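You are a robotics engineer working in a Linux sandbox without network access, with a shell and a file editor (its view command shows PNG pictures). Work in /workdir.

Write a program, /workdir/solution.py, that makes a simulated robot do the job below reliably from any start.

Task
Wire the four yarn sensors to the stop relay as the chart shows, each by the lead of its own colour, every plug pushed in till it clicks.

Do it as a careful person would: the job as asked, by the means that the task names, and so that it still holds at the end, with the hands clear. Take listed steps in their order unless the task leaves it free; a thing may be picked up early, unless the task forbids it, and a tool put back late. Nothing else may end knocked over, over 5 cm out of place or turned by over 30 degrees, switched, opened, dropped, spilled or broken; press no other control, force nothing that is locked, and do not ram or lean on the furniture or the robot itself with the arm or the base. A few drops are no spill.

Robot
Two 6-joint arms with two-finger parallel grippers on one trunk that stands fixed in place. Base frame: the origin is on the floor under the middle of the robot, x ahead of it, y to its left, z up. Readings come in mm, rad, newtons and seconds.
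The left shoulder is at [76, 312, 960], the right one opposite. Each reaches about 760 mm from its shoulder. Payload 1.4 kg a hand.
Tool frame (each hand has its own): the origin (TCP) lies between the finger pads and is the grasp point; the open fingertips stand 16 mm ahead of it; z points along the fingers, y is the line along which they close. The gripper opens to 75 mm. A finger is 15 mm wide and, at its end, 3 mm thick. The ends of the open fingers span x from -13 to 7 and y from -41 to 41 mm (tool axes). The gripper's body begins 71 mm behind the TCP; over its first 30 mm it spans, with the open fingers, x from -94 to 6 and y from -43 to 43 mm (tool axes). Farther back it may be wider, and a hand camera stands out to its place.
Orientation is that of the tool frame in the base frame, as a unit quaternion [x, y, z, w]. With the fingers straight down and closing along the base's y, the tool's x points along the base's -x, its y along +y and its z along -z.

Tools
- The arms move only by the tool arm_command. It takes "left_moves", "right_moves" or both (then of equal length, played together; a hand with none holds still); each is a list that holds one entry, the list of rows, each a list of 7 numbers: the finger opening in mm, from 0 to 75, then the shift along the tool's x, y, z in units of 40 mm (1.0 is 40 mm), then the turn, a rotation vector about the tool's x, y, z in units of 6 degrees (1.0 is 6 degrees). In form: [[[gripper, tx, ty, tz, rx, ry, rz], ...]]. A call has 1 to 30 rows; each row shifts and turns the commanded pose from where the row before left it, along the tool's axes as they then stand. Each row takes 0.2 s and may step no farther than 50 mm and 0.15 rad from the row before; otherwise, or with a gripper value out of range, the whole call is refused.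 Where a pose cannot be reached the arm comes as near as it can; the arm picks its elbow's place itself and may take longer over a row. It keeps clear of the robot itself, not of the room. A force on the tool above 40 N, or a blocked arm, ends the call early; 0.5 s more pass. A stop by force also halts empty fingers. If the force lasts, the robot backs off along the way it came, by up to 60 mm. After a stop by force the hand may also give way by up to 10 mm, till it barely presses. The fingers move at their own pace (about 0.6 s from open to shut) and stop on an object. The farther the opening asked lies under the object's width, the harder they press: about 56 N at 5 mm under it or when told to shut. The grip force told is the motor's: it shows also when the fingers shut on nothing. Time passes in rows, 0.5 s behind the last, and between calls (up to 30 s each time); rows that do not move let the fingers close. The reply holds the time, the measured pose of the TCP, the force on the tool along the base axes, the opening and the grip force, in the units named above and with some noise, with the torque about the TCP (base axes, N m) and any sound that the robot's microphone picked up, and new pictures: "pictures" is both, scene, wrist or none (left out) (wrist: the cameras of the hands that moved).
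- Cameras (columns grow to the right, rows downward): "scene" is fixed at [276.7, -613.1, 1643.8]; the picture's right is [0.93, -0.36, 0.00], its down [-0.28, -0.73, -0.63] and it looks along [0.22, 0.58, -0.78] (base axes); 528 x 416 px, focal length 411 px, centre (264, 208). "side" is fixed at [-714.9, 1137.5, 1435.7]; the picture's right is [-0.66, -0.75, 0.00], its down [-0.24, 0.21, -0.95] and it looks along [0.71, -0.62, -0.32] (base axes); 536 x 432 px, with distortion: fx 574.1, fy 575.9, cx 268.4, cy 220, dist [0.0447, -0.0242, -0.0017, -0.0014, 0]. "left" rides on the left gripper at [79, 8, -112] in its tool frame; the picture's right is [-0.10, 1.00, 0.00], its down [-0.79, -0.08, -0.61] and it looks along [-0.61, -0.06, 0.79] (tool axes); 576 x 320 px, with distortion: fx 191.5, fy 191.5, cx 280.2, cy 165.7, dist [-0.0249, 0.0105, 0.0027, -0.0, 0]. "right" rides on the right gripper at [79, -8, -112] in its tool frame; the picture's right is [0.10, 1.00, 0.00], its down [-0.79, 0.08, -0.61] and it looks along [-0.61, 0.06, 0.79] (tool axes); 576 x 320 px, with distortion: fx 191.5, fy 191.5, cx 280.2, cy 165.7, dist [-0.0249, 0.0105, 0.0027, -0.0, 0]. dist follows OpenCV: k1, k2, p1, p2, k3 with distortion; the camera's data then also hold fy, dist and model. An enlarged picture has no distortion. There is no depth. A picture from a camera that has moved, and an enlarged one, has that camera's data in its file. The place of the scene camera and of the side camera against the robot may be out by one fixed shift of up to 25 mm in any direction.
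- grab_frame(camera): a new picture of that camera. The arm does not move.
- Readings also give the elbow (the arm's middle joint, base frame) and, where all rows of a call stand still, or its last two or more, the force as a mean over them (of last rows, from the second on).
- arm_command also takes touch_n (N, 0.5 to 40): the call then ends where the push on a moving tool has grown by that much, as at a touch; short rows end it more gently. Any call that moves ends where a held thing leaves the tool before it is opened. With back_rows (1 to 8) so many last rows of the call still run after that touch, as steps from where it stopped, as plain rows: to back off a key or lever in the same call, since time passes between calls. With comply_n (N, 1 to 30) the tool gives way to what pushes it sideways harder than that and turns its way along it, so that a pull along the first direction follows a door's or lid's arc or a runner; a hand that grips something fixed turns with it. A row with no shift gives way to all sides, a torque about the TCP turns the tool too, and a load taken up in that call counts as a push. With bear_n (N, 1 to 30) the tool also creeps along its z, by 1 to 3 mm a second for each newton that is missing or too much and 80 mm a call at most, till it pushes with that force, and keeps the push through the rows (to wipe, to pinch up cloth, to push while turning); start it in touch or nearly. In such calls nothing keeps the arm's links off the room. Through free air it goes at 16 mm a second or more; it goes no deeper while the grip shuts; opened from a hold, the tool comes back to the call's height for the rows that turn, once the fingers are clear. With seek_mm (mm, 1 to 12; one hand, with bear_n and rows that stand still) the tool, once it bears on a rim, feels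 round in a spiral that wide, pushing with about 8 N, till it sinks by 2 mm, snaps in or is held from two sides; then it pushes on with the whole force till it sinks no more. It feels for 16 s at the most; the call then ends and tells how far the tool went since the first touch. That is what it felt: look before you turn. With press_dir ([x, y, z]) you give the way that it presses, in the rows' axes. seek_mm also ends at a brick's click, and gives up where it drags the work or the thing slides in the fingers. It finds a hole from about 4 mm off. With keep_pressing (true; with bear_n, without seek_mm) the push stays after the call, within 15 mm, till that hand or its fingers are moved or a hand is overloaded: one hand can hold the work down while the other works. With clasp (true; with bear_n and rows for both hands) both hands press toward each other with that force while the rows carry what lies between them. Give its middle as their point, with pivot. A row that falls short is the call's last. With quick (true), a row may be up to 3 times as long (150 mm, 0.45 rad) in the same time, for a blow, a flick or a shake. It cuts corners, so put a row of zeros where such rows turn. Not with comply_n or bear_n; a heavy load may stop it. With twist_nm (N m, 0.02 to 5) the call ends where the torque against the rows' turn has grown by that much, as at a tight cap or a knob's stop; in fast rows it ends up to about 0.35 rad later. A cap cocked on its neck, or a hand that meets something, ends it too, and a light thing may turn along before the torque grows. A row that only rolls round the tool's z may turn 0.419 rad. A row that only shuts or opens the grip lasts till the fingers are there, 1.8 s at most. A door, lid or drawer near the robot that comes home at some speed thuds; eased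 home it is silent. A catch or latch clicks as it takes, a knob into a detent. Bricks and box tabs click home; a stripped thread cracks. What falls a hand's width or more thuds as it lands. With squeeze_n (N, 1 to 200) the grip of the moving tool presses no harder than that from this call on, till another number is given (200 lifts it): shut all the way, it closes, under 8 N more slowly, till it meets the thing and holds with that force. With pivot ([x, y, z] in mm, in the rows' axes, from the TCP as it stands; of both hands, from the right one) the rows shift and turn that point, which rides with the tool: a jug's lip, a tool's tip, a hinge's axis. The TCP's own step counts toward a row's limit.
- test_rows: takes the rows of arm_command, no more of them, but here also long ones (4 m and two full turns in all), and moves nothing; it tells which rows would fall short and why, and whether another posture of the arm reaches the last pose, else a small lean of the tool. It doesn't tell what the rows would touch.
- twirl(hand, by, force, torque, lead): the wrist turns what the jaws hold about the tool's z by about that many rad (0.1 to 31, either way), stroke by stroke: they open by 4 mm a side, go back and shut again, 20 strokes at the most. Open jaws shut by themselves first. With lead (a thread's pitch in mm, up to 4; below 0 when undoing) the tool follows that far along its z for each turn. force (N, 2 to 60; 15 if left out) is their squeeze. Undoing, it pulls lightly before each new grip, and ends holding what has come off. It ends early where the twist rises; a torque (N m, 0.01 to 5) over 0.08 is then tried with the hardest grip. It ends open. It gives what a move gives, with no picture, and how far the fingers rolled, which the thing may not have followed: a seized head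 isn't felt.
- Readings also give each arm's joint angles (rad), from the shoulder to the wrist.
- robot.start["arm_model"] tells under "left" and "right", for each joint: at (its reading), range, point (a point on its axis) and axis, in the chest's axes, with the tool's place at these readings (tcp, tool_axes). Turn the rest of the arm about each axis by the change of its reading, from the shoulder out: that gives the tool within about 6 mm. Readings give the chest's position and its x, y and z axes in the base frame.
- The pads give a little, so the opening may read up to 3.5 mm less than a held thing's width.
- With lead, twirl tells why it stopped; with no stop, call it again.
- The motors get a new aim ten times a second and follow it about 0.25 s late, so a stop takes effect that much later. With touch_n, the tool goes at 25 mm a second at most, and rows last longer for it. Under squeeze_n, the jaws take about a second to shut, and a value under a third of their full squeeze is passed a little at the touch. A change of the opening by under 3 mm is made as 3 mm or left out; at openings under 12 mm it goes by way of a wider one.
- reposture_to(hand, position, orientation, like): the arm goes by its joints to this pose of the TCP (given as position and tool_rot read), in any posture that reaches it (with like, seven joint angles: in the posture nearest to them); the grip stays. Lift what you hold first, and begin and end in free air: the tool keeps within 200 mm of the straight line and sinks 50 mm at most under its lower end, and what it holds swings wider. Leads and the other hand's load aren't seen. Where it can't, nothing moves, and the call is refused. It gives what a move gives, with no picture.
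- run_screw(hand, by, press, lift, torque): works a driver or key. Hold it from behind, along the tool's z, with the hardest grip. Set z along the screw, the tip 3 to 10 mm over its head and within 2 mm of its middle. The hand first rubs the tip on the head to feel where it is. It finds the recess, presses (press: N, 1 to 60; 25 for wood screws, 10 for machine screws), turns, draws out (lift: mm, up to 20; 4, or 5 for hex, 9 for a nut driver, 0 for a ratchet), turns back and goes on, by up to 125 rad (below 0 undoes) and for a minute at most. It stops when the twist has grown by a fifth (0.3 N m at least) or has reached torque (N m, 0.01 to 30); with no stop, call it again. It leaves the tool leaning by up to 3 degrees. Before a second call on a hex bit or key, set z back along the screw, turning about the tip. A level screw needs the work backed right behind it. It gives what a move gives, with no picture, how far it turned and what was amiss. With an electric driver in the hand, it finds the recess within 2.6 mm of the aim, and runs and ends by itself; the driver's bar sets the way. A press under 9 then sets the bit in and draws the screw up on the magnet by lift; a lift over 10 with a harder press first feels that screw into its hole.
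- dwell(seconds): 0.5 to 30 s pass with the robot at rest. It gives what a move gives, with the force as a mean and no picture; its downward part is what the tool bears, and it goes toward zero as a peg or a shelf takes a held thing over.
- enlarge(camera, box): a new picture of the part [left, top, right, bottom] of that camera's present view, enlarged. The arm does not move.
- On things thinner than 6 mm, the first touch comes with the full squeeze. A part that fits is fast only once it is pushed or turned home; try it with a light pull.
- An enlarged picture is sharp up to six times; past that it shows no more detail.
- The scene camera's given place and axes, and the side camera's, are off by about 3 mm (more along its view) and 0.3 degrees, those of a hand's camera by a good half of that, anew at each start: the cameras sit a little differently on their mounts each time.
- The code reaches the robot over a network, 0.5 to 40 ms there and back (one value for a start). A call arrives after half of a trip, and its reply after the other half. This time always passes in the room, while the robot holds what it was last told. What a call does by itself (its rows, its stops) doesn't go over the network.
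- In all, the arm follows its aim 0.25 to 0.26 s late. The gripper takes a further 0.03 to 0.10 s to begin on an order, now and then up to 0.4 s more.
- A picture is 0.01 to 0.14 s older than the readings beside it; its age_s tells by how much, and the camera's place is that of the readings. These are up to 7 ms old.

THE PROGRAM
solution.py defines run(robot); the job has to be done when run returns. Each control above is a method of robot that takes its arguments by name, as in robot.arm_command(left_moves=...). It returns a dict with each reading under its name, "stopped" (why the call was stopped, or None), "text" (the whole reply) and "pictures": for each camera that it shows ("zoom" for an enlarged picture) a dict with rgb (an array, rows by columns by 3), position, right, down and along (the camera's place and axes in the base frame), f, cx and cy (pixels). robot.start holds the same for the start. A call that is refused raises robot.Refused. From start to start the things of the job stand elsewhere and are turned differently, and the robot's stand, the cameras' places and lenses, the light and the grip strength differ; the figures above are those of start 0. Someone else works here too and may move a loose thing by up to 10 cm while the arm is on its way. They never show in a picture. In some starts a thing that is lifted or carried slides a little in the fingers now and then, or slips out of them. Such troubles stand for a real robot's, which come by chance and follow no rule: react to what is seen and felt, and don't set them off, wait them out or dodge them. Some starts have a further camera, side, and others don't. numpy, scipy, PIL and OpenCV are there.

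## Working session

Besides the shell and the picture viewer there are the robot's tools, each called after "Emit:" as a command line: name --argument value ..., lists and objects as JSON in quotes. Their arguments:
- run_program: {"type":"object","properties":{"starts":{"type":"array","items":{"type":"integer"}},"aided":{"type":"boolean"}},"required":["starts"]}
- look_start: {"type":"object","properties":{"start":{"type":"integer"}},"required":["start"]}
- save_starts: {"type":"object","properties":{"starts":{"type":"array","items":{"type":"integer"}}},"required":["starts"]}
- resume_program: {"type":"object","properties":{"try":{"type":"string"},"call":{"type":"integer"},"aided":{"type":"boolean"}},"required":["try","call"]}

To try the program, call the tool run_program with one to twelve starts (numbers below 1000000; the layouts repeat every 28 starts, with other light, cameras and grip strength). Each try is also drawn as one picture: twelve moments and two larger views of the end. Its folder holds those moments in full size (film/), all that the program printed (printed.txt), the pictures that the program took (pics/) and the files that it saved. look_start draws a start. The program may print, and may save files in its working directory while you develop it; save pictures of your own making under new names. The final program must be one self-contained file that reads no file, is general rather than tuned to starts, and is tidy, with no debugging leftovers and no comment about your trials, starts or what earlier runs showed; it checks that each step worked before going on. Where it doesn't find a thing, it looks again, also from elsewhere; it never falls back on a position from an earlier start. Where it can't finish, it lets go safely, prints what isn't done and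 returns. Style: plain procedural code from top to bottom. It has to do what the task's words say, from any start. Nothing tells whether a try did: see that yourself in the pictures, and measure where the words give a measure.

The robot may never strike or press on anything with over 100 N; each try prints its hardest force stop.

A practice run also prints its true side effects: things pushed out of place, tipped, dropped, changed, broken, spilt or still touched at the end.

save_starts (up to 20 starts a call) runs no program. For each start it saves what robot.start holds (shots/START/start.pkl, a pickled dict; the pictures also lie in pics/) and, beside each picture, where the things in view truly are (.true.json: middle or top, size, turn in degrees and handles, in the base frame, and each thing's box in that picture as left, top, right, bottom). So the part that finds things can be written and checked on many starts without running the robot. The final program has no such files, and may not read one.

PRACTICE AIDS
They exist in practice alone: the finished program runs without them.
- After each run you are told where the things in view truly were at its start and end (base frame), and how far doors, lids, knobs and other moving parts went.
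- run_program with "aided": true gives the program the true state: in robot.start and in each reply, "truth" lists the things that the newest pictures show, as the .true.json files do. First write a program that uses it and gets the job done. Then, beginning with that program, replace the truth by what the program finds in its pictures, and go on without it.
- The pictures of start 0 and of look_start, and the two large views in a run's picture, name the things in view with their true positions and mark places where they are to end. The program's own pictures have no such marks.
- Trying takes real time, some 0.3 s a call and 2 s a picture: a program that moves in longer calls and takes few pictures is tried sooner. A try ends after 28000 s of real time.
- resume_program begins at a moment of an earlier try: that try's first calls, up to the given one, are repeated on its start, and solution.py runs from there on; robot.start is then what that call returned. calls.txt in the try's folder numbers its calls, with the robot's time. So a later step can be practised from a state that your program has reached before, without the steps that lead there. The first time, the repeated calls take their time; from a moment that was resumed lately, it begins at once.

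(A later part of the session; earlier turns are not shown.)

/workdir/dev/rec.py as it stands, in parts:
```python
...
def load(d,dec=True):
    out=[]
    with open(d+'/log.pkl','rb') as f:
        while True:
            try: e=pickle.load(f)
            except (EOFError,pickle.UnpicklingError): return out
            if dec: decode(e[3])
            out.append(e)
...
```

Emit:
run_program --starts '[56003,58805,61609,64400,67207,70011,72814,75615,78418,81219,84022,86825]'

```text
start 56003: the program ran to its end; ended at 452 s after 376 calls; force stops 0; side effects: none; picture: runs/036_start56003/film.png
truly, at the start (base frame, mm): red lead middle [487.0, 491.0, 742.0]; red plug middle [624.0, 486.0, 746.0], turned -102.0 degrees; red plug middle [614.0, 441.0, 746.0], turned -102.0 degrees; yellow lead middle [419.0, 351.0, 742.0]; yellow plug middle [557.0, 356.0, 746.0], turned -97.0 degrees; yellow plug middle [551.0, 311.0, 746.0], turned -97.0 degrees; green lead middle [572.0, -355.0, 743.0]; green plug middle [673.0, -263.0, 746.0], turned -58.0 degrees; green plug middle [698.0, -302.0, 746.0], turned -58.0 degrees; blue lead middle [456.0, -380.0, 742.0]; blue plug middle [590.0, -402.0, 746.0], turned -109.0 degrees; blue plug middle [575.0, -446.0, 746.0], turned -101.0 degrees
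truly, at the end (base frame, mm): red lead middle [368.0, 129.0, 755.0]; red plug middle [475.0, 23.0, 780.0], turned -91.0 degrees; red plug middle [474.0, 228.0, 780.0], turned -89.0 degrees; yellow lead middle [372.0, 47.0, 753.0]; yellow plug middle [474.0, -67.0, 780.0], turned -91.0 degrees; yellow plug middle [475.0, 154.0, 780.0], turned -89.0 degrees; green lead middle [400.0, -79.0, 765.0]; green plug middle [474.0, -154.0, 780.0], turned -91.0 degrees; green plug middle [475.0, 67.0, 780.0], turned -89.0 degrees; blue lead middle [378.0, -124.0, 765.0]; blue plug middle [475.0, -22.0, 780.0], turned -56.0 degrees; blue plug middle [475.0, -228.0, 780.0], turned -90.0 degrees
Wired, all plugs clicked: red to 2, yellow to 4, green to 1, blue to 3

start 58805: the program ran to its end; ended at 465 s after 389 calls; force stops 0; side effects: none; picture: runs/036_start58805/film.png
truly, at the start (base frame, mm): red lead middle [440.0, 383.0, 743.0]; red plug middle [571.0, 426.0, 746.0], turned -82.0 degrees; red plug middle [577.0, 380.0, 746.0], turned -82.0 degrees; yellow lead middle [519.0, 353.0, 742.0]; yellow plug middle [657.0, 337.0, 746.0], turned -107.0 degrees; yellow plug middle [642.0, 293.0, 746.0], turned -107.0 degrees; green lead middle [589.0, -287.0, 742.0]; green plug middle [728.0, -308.0, 746.0], turned -122.0 degrees; green plug middle [703.0, -346.0, 746.0], turned -122.0 degrees; blue lead middle [427.0, -399.0, 742.0]; blue plug middle [562.0, -424.0, 746.0], turned -110.0 degrees; blue plug middle [546.0, -468.0, 746.0], turned -110.0 degrees
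truly, at the end (base frame, mm): red lead middle [367.0, 128.0, 757.0]; red plug middle [475.0, 23.0, 780.0], turned -91.0 degrees; red plug middle [475.0, 228.0, 779.0], turned -90.0 degrees; yellow lead middle [371.0, 47.0, 754.0]; yellow plug middle [474.0, -67.0, 779.0], turned -91.0 degrees; yellow plug middle [475.0, 154.0, 780.0], turned -89.0 degrees; green lead middle [390.0, -39.0, 758.0]; green plug middle [474.0, 67.0, 780.0], turned 92.0 degrees; green plug middle [475.0, -154.0, 780.0], turned -91.0 degrees; blue lead middle [369.0, -127.0, 757.0]; blue plug middle [475.0, -228.0, 780.0], turned -90.0 degrees; blue plug middle [475.0, -23.0, 780.0], turned -90.0 degrees
Wired, all plugs clicked: red to 2, yellow to 4, green to 1, blue to 3

start 61609: the program ran to its end; ended at 454 s after 370 calls; force stops 0; side effects: none; picture: runs/036_start61609/film.png
truly, at the start (base frame, mm): red lead middle [497.0, 449.0, 742.0]; red plug middle [634.0, 446.0, 746.0], turned -101.0 degrees; red plug middle [625.0, 400.0, 746.0], turned -101.0 degrees; yellow lead middle [503.0, 278.0, 743.0]; yellow plug middle [601.0, 255.0, 746.0], turned -68.0 degrees; yellow plug middle [618.0, 213.0, 746.0], turned -68.0 degrees; green lead middle [495.0, -286.0, 742.0]; green plug middle [624.0, -235.0, 746.0], turned -86.0 degrees; green plug middle [627.0, -281.0, 746.0], turned -86.0 degrees; blue lead middle [557.0, -422.0, 742.0]; blue plug middle [694.0, -428.0, 746.0], turned -102.0 degrees; blue plug middle [684.0, -473.0, 746.0], turned -102.0 degrees
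truly, at the end (base frame, mm): red lead middle [370.0, 130.0, 755.0]; red plug middle [475.0, 23.0, 780.0], turned -91.0 degrees; red plug middle [475.0, 228.0, 780.0], turned -89.0 degrees; yellow lead middle [397.0, 65.0, 761.0]; yellow plug middle [475.0, 154.0, 780.0], turned -90.0 degrees; yellow plug middle [475.0, -67.0, 779.0], turned -90.0 degrees; green lead middle [414.0, -82.0, 770.0]; green plug middle [474.0, 67.0, 780.0], turned -89.0 degrees; green plug middle [475.0, -154.0, 780.0], turned -90.0 degrees; blue lead middle [367.0, -128.0, 755.0]; blue plug middle [475.0, -228.0, 780.0], turned -90.0 degrees; blue plug middle [475.0, -23.0, 780.0], turned -90.0 degrees
Wired, all plugs clicked: red to 2, yellow to 4, green to 1, blue to 3

start 64400: the program ran to its end; ended at 564 s after 457 calls; force stops 0; side effects: none; picture: runs/036_start64400/film.png
truly, at the start (base frame, mm): red lead middle [652.0, 377.0, 742.0]; red plug middle [750.0, 473.0, 746.0], turned -56.0 degrees; red plug middle [776.0, 435.0, 746.0], turned -56.0 degrees; yellow lead middle [406.0, 359.0, 742.0]; yellow plug middle [534.0, 409.0, 746.0], turned -79.0 degrees; yellow plug middle [543.0, 364.0, 746.0], turned -79.0 degrees; green lead middle [467.0, -349.0, 742.0]; green plug middle [567.0, -255.0, 746.0], turned -56.0 degrees; green plug middle [592.0, -294.0, 746.0], turned -56.0 degrees; blue lead middle [620.0, -269.0, 744.0]; blue plug middle [750.0, -232.0, 746.0], turned -84.0 degrees; blue plug middle [755.0, -278.0, 746.0], turned -84.0 degrees
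truly, at the end (base frame, mm): red lead middle [451.0, 199.0, 770.0]; red plug middle [474.0, 278.0, 780.0], turned -90.0 degrees; red plug middle [475.0, 73.0, 780.0], turned -90.0 degrees; yellow lead middle [370.0, 96.0, 755.0]; yellow plug middle [474.0, -17.0, 779.0], turned -91.0 degrees; yellow plug middle [475.0, 204.0, 780.0], turned -89.0 degrees; green lead middle [371.0, -12.0, 758.0]; green plug middle [474.0, -104.0, 779.0], turned -90.0 degrees; green plug middle [475.0, 117.0, 780.0], turned -89.0 degrees; blue lead middle [387.0, -72.0, 769.0]; blue plug middle [474.0, 27.0, 779.0], turned -90.0 degrees; blue plug middle [475.0, -178.0, 780.0], turned -90.0 degrees
Wired, all plugs clicked: red to 2, yellow to 4, green to 1, blue to 3

start 67207: the program ran to its end; ended at 442 s after 375 calls; force stops 0; side effects: none; picture: runs/036_start67207/film.png
truly, at the start (base frame, mm): red lead middle [499.0, 569.0, 742.0]; red plug middle [636.0, 570.0, 746.0], turned -99.0 degrees; red plug middle [629.0, 525.0, 746.0], turned -99.0 degrees; yellow lead middle [456.0, 381.0, 742.0]; yellow plug middle [570.0, 451.0, 746.0], turned -61.0 degrees; yellow plug middle [592.0, 411.0, 746.0], turned -61.0 degrees; green lead middle [456.0, -234.0, 742.0]; green plug middle [579.0, -174.0, 746.0], turned -74.0 degrees; green plug middle [592.0, -218.0, 746.0], turned -74.0 degrees; blue lead middle [425.0, -322.0, 742.0]; blue plug middle [555.0, -280.0, 746.0], turned -82.0 degrees; blue plug middle [561.0, -325.0, 746.0], turned -82.0 degrees
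truly, at the end (base frame, mm): red lead middle [367.0, 229.0, 755.0]; red plug middle [475.0, 123.0, 780.0], turned -91.0 degrees; red plug middle [474.0, 328.0, 779.0], turned -89.0 degrees; yellow lead middle [387.0, 151.0, 755.0]; yellow plug middle [474.0, 33.0, 780.0], turned -91.0 degrees; yellow plug middle [475.0, 254.0, 780.0], turned -90.0 degrees; green lead middle [372.0, 54.0, 756.0]; green plug middle [475.0, -54.0, 780.0], turned -90.0 degrees; green plug middle [474.0, 167.0, 780.0], turned -87.0 degrees; blue lead middle [367.0, -27.0, 757.0]; blue plug middle [475.0, -128.0, 780.0], turned -90.0 degrees; blue plug middle [475.0, 77.0, 780.0], turned -90.0 degrees
Wired, all plugs clicked: red to 2, yellow to 4, green to 1, blue to 3

start 70011: the program ran to its end; ended at 552 s after 460 calls; force stops 0; side effects: none; picture: runs/036_start70011/film.png
truly, at the start (base frame, mm): red lead middle [618.0, 439.0, 742.0]; red plug middle [752.0, 467.0, 746.0], turned -88.0 degrees; red plug middle [754.0, 421.0, 746.0], turned -88.0 degrees; yellow lead middle [439.0, 351.0, 742.0]; yellow plug middle [572.0, 384.0, 746.0], turned -86.0 degrees; yellow plug middle [575.0, 338.0, 746.0], turned -86.0 degrees; green lead middle [481.0, -243.0, 742.0]; green plug middle [617.0, -247.0, 746.0], turned -101.0 degrees; green plug middle [608.0, -292.0, 746.0], turned -101.0 degrees; blue lead middle [402.0, -333.0, 742.0]; blue plug middle [539.0, -345.0, 746.0], turned -105.0 degrees; blue plug middle [527.0, -389.0, 746.0], turned -105.0 degrees
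truly, at the end (base frame, mm): red lead middle [368.0, 179.0, 754.0]; red plug middle [475.0, 73.0, 780.0], turned -90.0 degrees; red plug middle [475.0, 278.0, 780.0], turned -89.0 degrees; yellow lead middle [417.0, 123.0, 765.0]; yellow plug middle [475.0, 204.0, 780.0], turned -90.0 degrees; yellow plug middle [475.0, -17.0, 779.0], turned -90.0 degrees; green lead middle [392.0, -3.0, 756.0]; green plug middle [475.0, -104.0, 780.0], turned -90.0 degrees; green plug middle [474.0, 117.0, 780.0], turned -88.0 degrees; blue lead middle [367.0, -77.0, 757.0]; blue plug middle [475.0, -178.0, 780.0], turned -90.0 degrees; blue plug middle [475.0, 27.0, 780.0], turned -89.0 degrees
Wired, all plugs clicked: red to 2, yellow to 4, green to 1, blue to 3

start 72814: the program ran to its end; ended at 558 s after 434 calls; force stops 0; side effects: none; picture: runs/036_start72814/film.png
truly, at the start (base frame, mm): red lead middle [568.0, 403.0, 743.0]; red plug middle [708.0, 432.0, 746.0], turned -83.0 degrees; red plug middle [696.0, 392.0, 746.0], turned -89.0 degrees; yellow lead middle [615.0, 328.0, 742.0]; yellow plug middle [748.0, 298.0, 746.0], turned -110.0 degrees; yellow plug middle [732.0, 255.0, 746.0], turned -113.0 degrees; green lead middle [404.0, -304.0, 742.0]; green plug middle [537.0, -274.0, 746.0], turned -87.0 degrees; green plug middle [540.0, -320.0, 746.0], turned -87.0 degrees; blue lead middle [636.0, -342.0, 742.0]; blue plug middle [760.0, -284.0, 746.0], turned -74.0 degrees; blue plug middle [772.0, -328.0, 746.0], turned -74.0 degrees
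truly, at the end (base frame, mm): red lead middle [369.0, 127.0, 753.0]; red plug middle [474.0, 23.0, 779.0], turned -91.0 degrees; red plug middle [475.0, 228.0, 780.0], turned -89.0 degrees; yellow lead middle [369.0, 47.0, 756.0]; yellow plug middle [475.0, -67.0, 779.0], turned -90.0 degrees; yellow plug middle [475.0, 154.0, 780.0], turned -89.0 degrees; green lead middle [371.0, -43.0, 759.0]; green plug middle [474.0, 67.0, 780.0], turned -88.0 degrees; green plug middle [474.0, -154.0, 780.0], turned -90.0 degrees; blue lead middle [368.0, -127.0, 755.0]; blue plug middle [474.0, -228.0, 780.0], turned -90.0 degrees; blue plug middle [474.0, -22.0, 779.0], turned -91.0 degrees
Wired, all plugs clicked: red to 2, yellow to 4, green to 1, blue to 3

start 75615: the program ran to its end; ended at 497 s after 390 calls; force stops 0; side effects: none; picture: runs/036_start75615/film.png
truly, at the start (base frame, mm): red lead middle [426.0, 336.0, 742.0]; red plug middle [539.0, 419.0, 746.0], turned -56.0 degrees; red plug middle [551.0, 379.0, 746.0], turned -68.0 degrees; yellow lead middle [558.0, 301.0, 742.0]; yellow plug middle [688.0, 342.0, 746.0], turned -84.0 degrees; yellow plug middle [695.0, 296.0, 746.0], turned -84.0 degrees; green lead middle [620.0, -282.0, 742.0]; green plug middle [756.0, -268.0, 746.0], turned -94.0 degrees; green plug middle [753.0, -314.0, 746.0], turned -94.0 degrees; blue lead middle [573.0, -336.0, 742.0]; blue plug middle [709.0, -371.0, 746.0], turned -126.0 degrees; blue plug middle [682.0, -408.0, 746.0], turned -126.0 degrees
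truly, at the end (base frame, mm): red lead middle [377.0, 132.0, 756.0]; red plug middle [475.0, 23.0, 780.0], turned -90.0 degrees; red plug middle [475.0, 228.0, 780.0], turned -90.0 degrees; yellow lead middle [384.0, 48.0, 762.0]; yellow plug middle [475.0, 154.0, 780.0], turned -89.0 degrees; yellow plug middle [475.0, -67.0, 780.0], turned 89.0 degrees; green lead middle [369.0, -49.0, 759.0]; green plug middle [475.0, -154.0, 780.0], turned -90.0 degrees; green plug middle [474.0, 67.0, 780.0], turned -88.0 degrees; blue lead middle [369.0, -121.0, 755.0]; blue plug middle [475.0, -228.0, 780.0], turned -90.0 degrees; blue plug middle [475.0, -23.0, 780.0], turned -90.0 degrees
Wired, all plugs clicked: red to 2, yellow to 4, green to 1, blue to 3

start 78418: the program ran to its end; ended at 497 s after 394 calls; force stops 0; side effects: none; picture: runs/036_start78418/film.png
truly, at the start (base frame, mm): red lead middle [611.0, 405.0, 742.0]; red plug middle [745.0, 436.0, 746.0], turned -86.0 degrees; red plug middle [747.0, 390.0, 746.0], turned -86.0 degrees; yellow lead middle [562.0, 284.0, 742.0]; yellow plug middle [696.0, 311.0, 746.0], turned -89.0 degrees; yellow plug middle [697.0, 265.0, 746.0], turned -89.0 degrees; green lead middle [610.0, -335.0, 742.0]; green plug middle [733.0, -275.0, 746.0], turned -74.0 degrees; green plug middle [746.0, -319.0, 746.0], turned -74.0 degrees; blue lead middle [493.0, -350.0, 743.0]; blue plug middle [615.0, -412.0, 747.0], turned -127.0 degrees; blue plug middle [588.0, -449.0, 746.0], turned -126.0 degrees
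truly, at the end (base frame, mm): red lead middle [365.0, 132.0, 755.0]; red plug middle [475.0, 23.0, 779.0], turned -90.0 degrees; red plug middle [475.0, 228.0, 780.0], turned -89.0 degrees; yellow lead middle [363.0, 61.0, 754.0]; yellow plug middle [474.0, -67.0, 779.0], turned -32.0 degrees; yellow plug middle [475.0, 154.0, 780.0], turned -90.0 degrees; green lead middle [377.0, -46.0, 756.0]; green plug middle [475.0, -154.0, 780.0], turned -90.0 degrees; green plug middle [475.0, 67.0, 780.0], turned -89.0 degrees; blue lead middle [391.0, -154.0, 773.0]; blue plug middle [475.0, -228.0, 780.0], turned -90.0 degrees; blue plug middle [474.0, -22.0, 779.0], turned -91.0 degrees
Wired, all plugs clicked: red to 2, yellow to 4, green to 1, blue to 3

start 81219: the program ran to its end; ended at 452 s after 372 calls; force stops 0; side effects: none; picture: runs/036_start81219/film.png
truly, at the start (base frame, mm): red lead middle [591.0, 400.0, 742.0]; red plug middle [728.0, 399.0, 746.0], turned -100.0 degrees; red plug middle [720.0, 354.0, 746.0], turned -100.0 degrees; yellow lead middle [589.0, 236.0, 742.0]; yellow plug middle [711.0, 286.0, 746.0], turned -68.0 degrees; yellow plug middle [729.0, 243.0, 746.0], turned -68.0 degrees; green lead middle [569.0, -446.0, 742.0]; green plug middle [677.0, -362.0, 746.0], turned -62.0 degrees; green plug middle [699.0, -402.0, 746.0], turned -62.0 degrees; blue lead middle [442.0, -538.0, 742.0]; blue plug middle [573.0, -499.0, 746.0], turned -75.0 degrees; blue plug middle [579.0, -542.0, 746.0], turned -85.0 degrees
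truly, at the end (base frame, mm): red lead middle [367.0, 79.0, 756.0]; red plug middle [475.0, -27.0, 780.0], turned -90.0 degrees; red plug middle [474.0, 178.0, 780.0], turned -89.0 degrees; yellow lead middle [390.0, -9.0, 758.0]; yellow plug middle [475.0, 104.0, 780.0], turned -90.0 degrees; yellow plug middle [474.0, -117.0, 780.0], turned 89.0 degrees; green lead middle [370.0, -96.0, 758.0]; green plug middle [475.0, -204.0, 780.0], turned -90.0 degrees; green plug middle [475.0, 17.0, 780.0], turned -89.0 degrees; blue lead middle [367.0, -176.0, 758.0]; blue plug middle [474.0, -278.0, 779.0], turned -90.0 degrees; blue plug middle [475.0, -73.0, 780.0], turned -90.0 degrees
Wired, all plugs clicked: red to 2, yellow to 4, green to 1, blue to 3

start 84022: the program ran to its end; ended at 491 s after 392 calls; force stops 0; side effects: none; picture: runs/036_start84022/film.png
truly, at the start (base frame, mm): red lead middle [602.0, 452.0, 742.0]; red plug middle [737.0, 470.0, 746.0], turned -92.0 degrees; red plug middle [736.0, 424.0, 746.0], turned -92.0 degrees; yellow lead middle [394.0, 349.0, 742.0]; yellow plug middle [521.0, 399.0, 746.0], turned -78.0 degrees; yellow plug middle [531.0, 354.0, 746.0], turned -78.0 degrees; green lead middle [449.0, -235.0, 742.0]; green plug middle [581.0, -270.0, 746.0], turned -115.0 degrees; green plug middle [562.0, -312.0, 746.0], turned -115.0 degrees; blue lead middle [618.0, -321.0, 742.0]; blue plug middle [723.0, -228.0, 746.0], turned -68.0 degrees; blue plug middle [740.0, -271.0, 746.0], turned -68.0 degrees; wiring chart middle [702.0, 23.0, 873.0], turned -84.0 degrees
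truly, at the end (base frame, mm): red lead middle [368.0, 179.0, 755.0]; red plug middle [475.0, 73.0, 780.0], turned -90.0 degrees; red plug middle [475.0, 278.0, 780.0], turned -89.0 degrees; yellow lead middle [370.0, 95.0, 755.0]; yellow plug middle [474.0, -17.0, 779.0], turned -90.0 degrees; yellow plug middle [475.0, 204.0, 780.0], turned -90.0 degrees; green lead middle [386.0, -2.0, 757.0]; green plug middle [475.0, -104.0, 780.0], turned -90.0 degrees; green plug middle [474.0, 117.0, 780.0], turned -89.0 degrees; blue lead middle [366.0, -78.0, 765.0]; blue plug middle [475.0, 28.0, 780.0], turned 127.0 degrees; blue plug middle [474.0, -178.0, 779.0], turned -90.0 degrees
Wired, all plugs clicked: red to 2, yellow to 4, green to 1, blue to 3

start 86825: the program ran to its end; ended at 503 s after 392 calls; force stops 0; side effects: none; picture: runs/036_start86825/film.png
truly, at the start (base frame, mm): red lead middle [644.0, 384.0, 742.0]; red plug middle [765.0, 321.0, 746.0], turned -127.0 degrees; red plug middle [737.0, 284.0, 746.0], turned -127.0 degrees; yellow lead middle [415.0, 353.0, 742.0]; yellow plug middle [552.0, 357.0, 746.0], turned -98.0 degrees; yellow plug middle [546.0, 312.0, 746.0], turned -98.0 degrees; green lead middle [483.0, -393.0, 742.0]; green plug middle [575.0, -292.0, 746.0], turned -52.0 degrees; green plug middle [604.0, -328.0, 746.0], turned -52.0 degrees; blue lead middle [586.0, -315.0, 744.0]; blue plug middle [716.0, -280.0, 746.0], turned -84.0 degrees; blue plug middle [721.0, -326.0, 746.0], turned -84.0 degrees
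truly, at the end (base frame, mm): red lead middle [370.0, 127.0, 756.0]; red plug middle [475.0, 23.0, 780.0], turned -90.0 degrees; red plug middle [475.0, 228.0, 780.0], turned -89.0 degrees; yellow lead middle [370.0, 45.0, 755.0]; yellow plug middle [474.0, -67.0, 779.0], turned -91.0 degrees; yellow plug middle [475.0, 154.0, 780.0], turned -89.0 degrees; green lead middle [370.0, -46.0, 759.0]; green plug middle [475.0, -154.0, 780.0], turned -90.0 degrees; green plug middle [475.0, 67.0, 780.0], turned -88.0 degrees; blue lead middle [374.0, -131.0, 757.0]; blue plug middle [475.0, -228.0, 780.0], turned -90.0 degrees; blue plug middle [475.0, -23.0, 780.0], turned -90.0 degrees
Wired, all plugs clicked: red to 2, yellow to 4, green to 1, blue to 3
```

```bash
cd /workdir; python3 - <<'E'
import glob,json,cv2,numpy as np,re
tiles=[]
for d in sorted(glob.glob('runs/036_*')):
    fs=sorted(glob.glob(d+'/pics/*zoom.json')); P=[(int(f.split('/')[-1][:3]),json.load(open(f))['position']) for f in fs]
    groups=[]
    for n,p in P[:-2]:
        if p[2]>1120 or (groups and p[2]>1040):
            if not groups or groups[-1]: groups.append([])
        elif groups: groups[-1].append(n)
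    print(d[14:],' '.join(str(len(g)) if len(g) in (1,10) else f'[{len(g)}@{g[0]}]' for g in groups if g))
    tiles.append(np.hstack([cv2.resize(cv2.imread(f[:-4]+'png'),(360,200))[::-1,::-1] for f in fs[-2:]]))
cv2.imwrite('dev/v/b.png',np.vstack([np.hstack([tiles[i],np.full((200,10,3),255,np.uint8),tiles[i+1]]) for i in range(0,12,2)]))
E
cmp solution.py runs/036_start86825/solution.py && echo same file; cp solution.py dev/final_036.py
```

```text
56003 [20@6] 10 10 10 10 10 10 10 10
58805 [20@6] 10 10 10 10 10 [17@281] 10 10
61609 [20@6] 10 10 10 10 10 10 10 10
64400 [20@6] 10 10 1 10 1 10 [17@277] 10 1 10 10
67207 [20@6] 10 10 10 10 10 10 10 10
70011 [20@6] [17@52] 10 1 10 10 10 [2@328] [2@340] [2@354] 10 10 10
72814 [20@6] 10 10 1 10 10 10 [2@308] 10 1 10 10
75615 [20@6] 10 10 10 10 10 10 1 10 10
78418 [20@6] 10 10 1 10 10 10 10 10 10
81219 [20@6] 10 10 10 10 10 10 10 10
84022 [20@6] 10 10 1 10 10 10 10 10 10
86825 [20@6] 10 10 1 10 10 10 10 10 10
same file
```

View /workdir/dev/v/b.png

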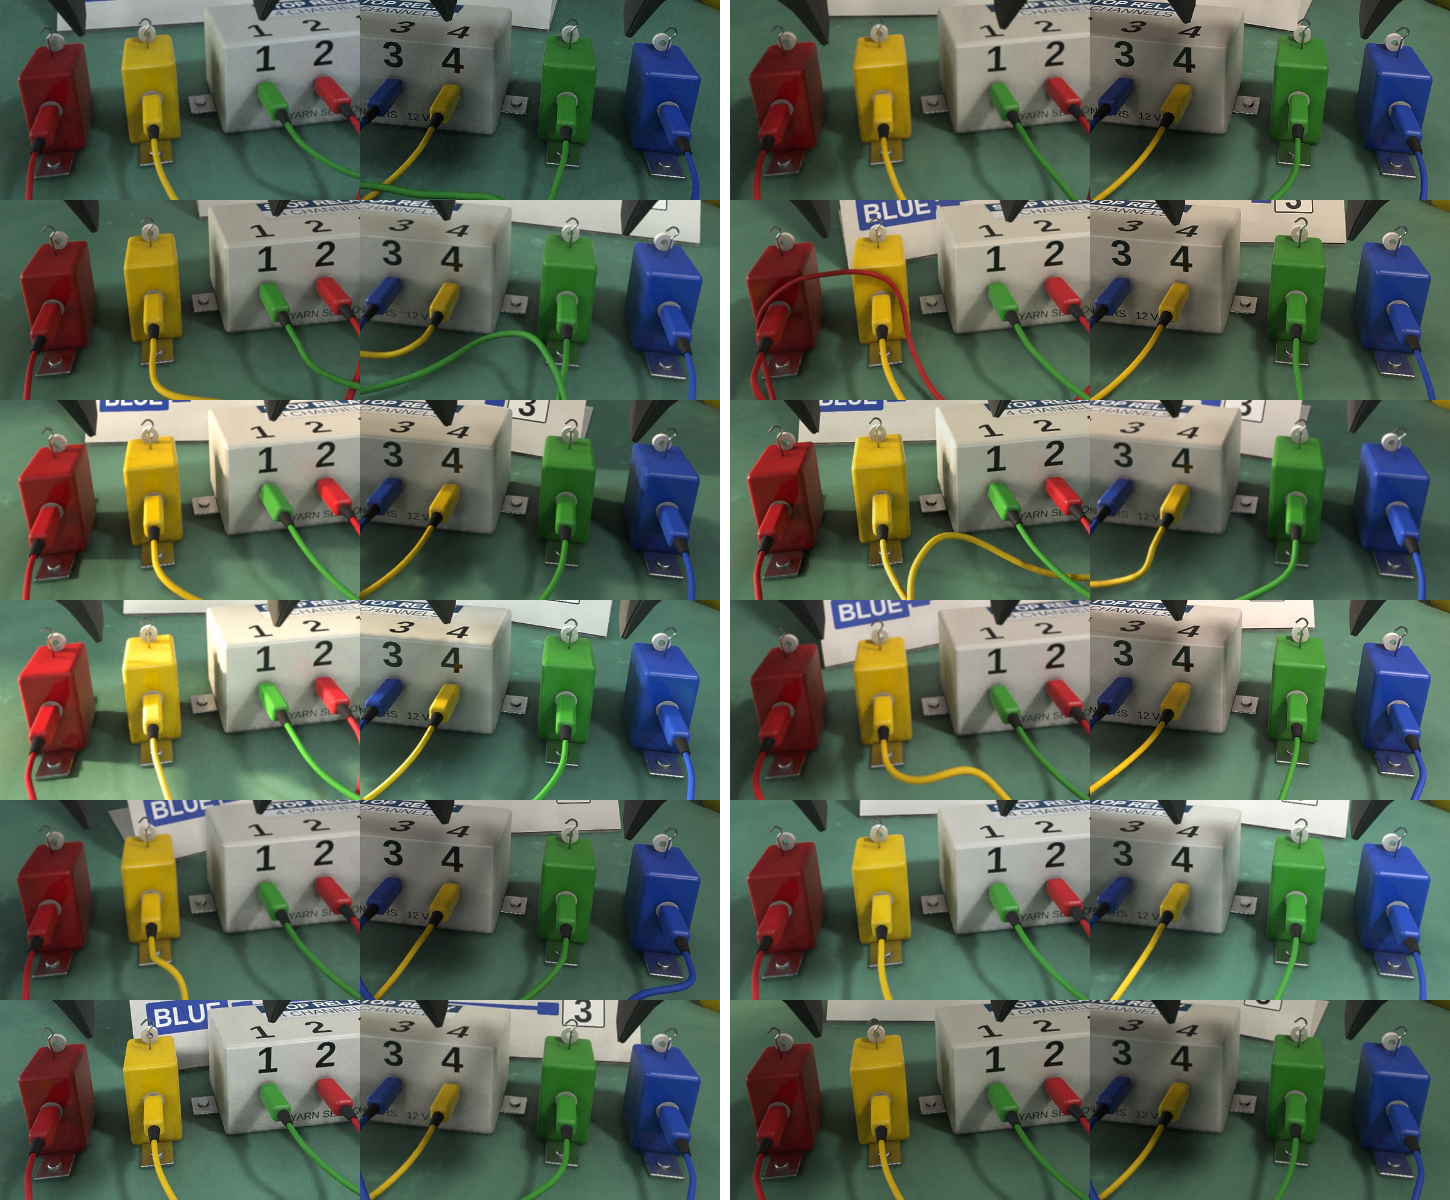

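```bash
cd /workdir; python3 - <<'E'
import glob,json,cv2,numpy as np
ims=[]
for s,a,b in ((70011,328,380),(72814,308,335)):
    for f in sorted(glob.glob(f'runs/036_start{s}/pics/*zoom.json')):
        n=int(f.split('/')[-1][:3]); p=json.load(open(f))['position']
        if a<=n<=b and p[2]<1000:
            im=cv2.resize(cv2.imread(f[:-4]+'png'),(360,200)); cv2.putText(im,f'{s}:{n}',(4,16),0,0.55,(255,255,255),1); ims.append(im); print(s,n,np.round(p))
ims+=[0*ims[0]]*(-len(ims)%4)
cv2.imwrite('dev/v/b.png',np.vstack([np.hstack(ims[i:i+4]) for i in range(0,len(ims),4)]))
E
```

```text
70011 328 [ 458. -154.  871.]
70011 330 [ 454. -154.  834.]
70011 340 [ 457. -155.  875.]
70011 344 [ 452. -154.  832.]
70011 354 [ 452. -180.  893.]
70011 356 [ 447. -183.  854.]
70011 376 [ 389. -218.  853.]
70011 379 [ 395. -215.  816.]
72814 308 [ 444. -195.  926.]
72814 311 [ 456. -202.  905.]
72814 333 [ 387. -290.  854.]
72814 335 [ 391. -288.  818.]
```

View /workdir/dev/v/b.png

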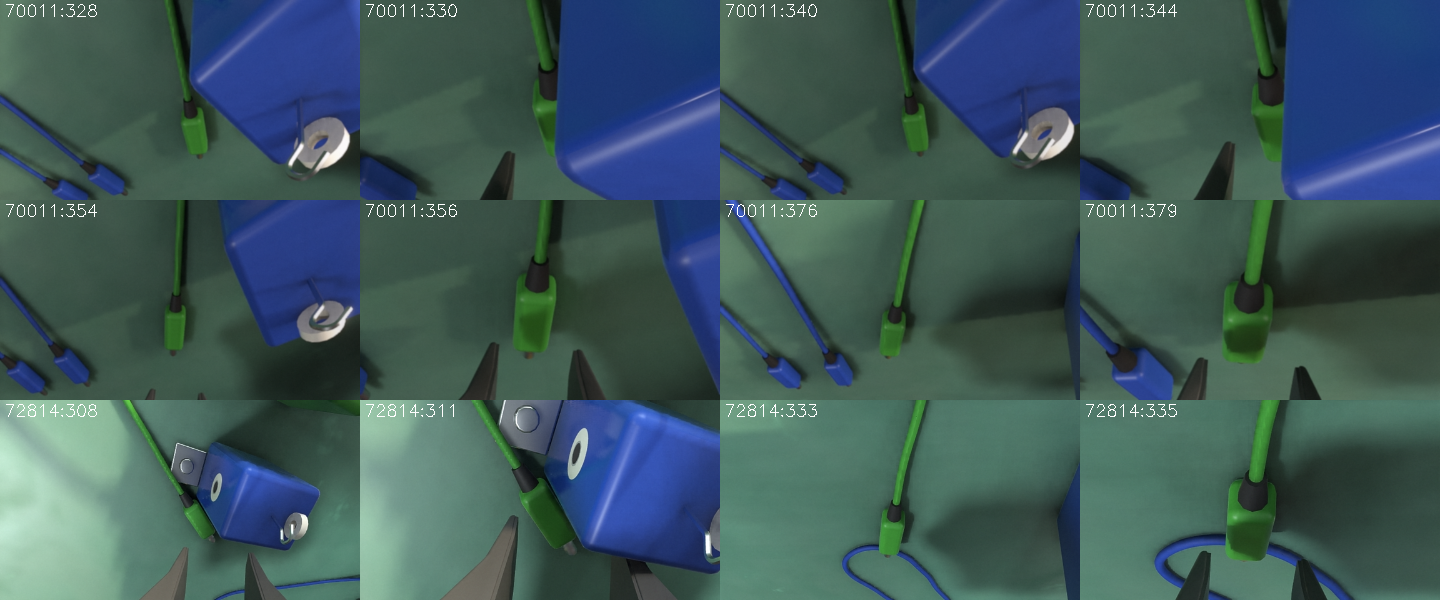

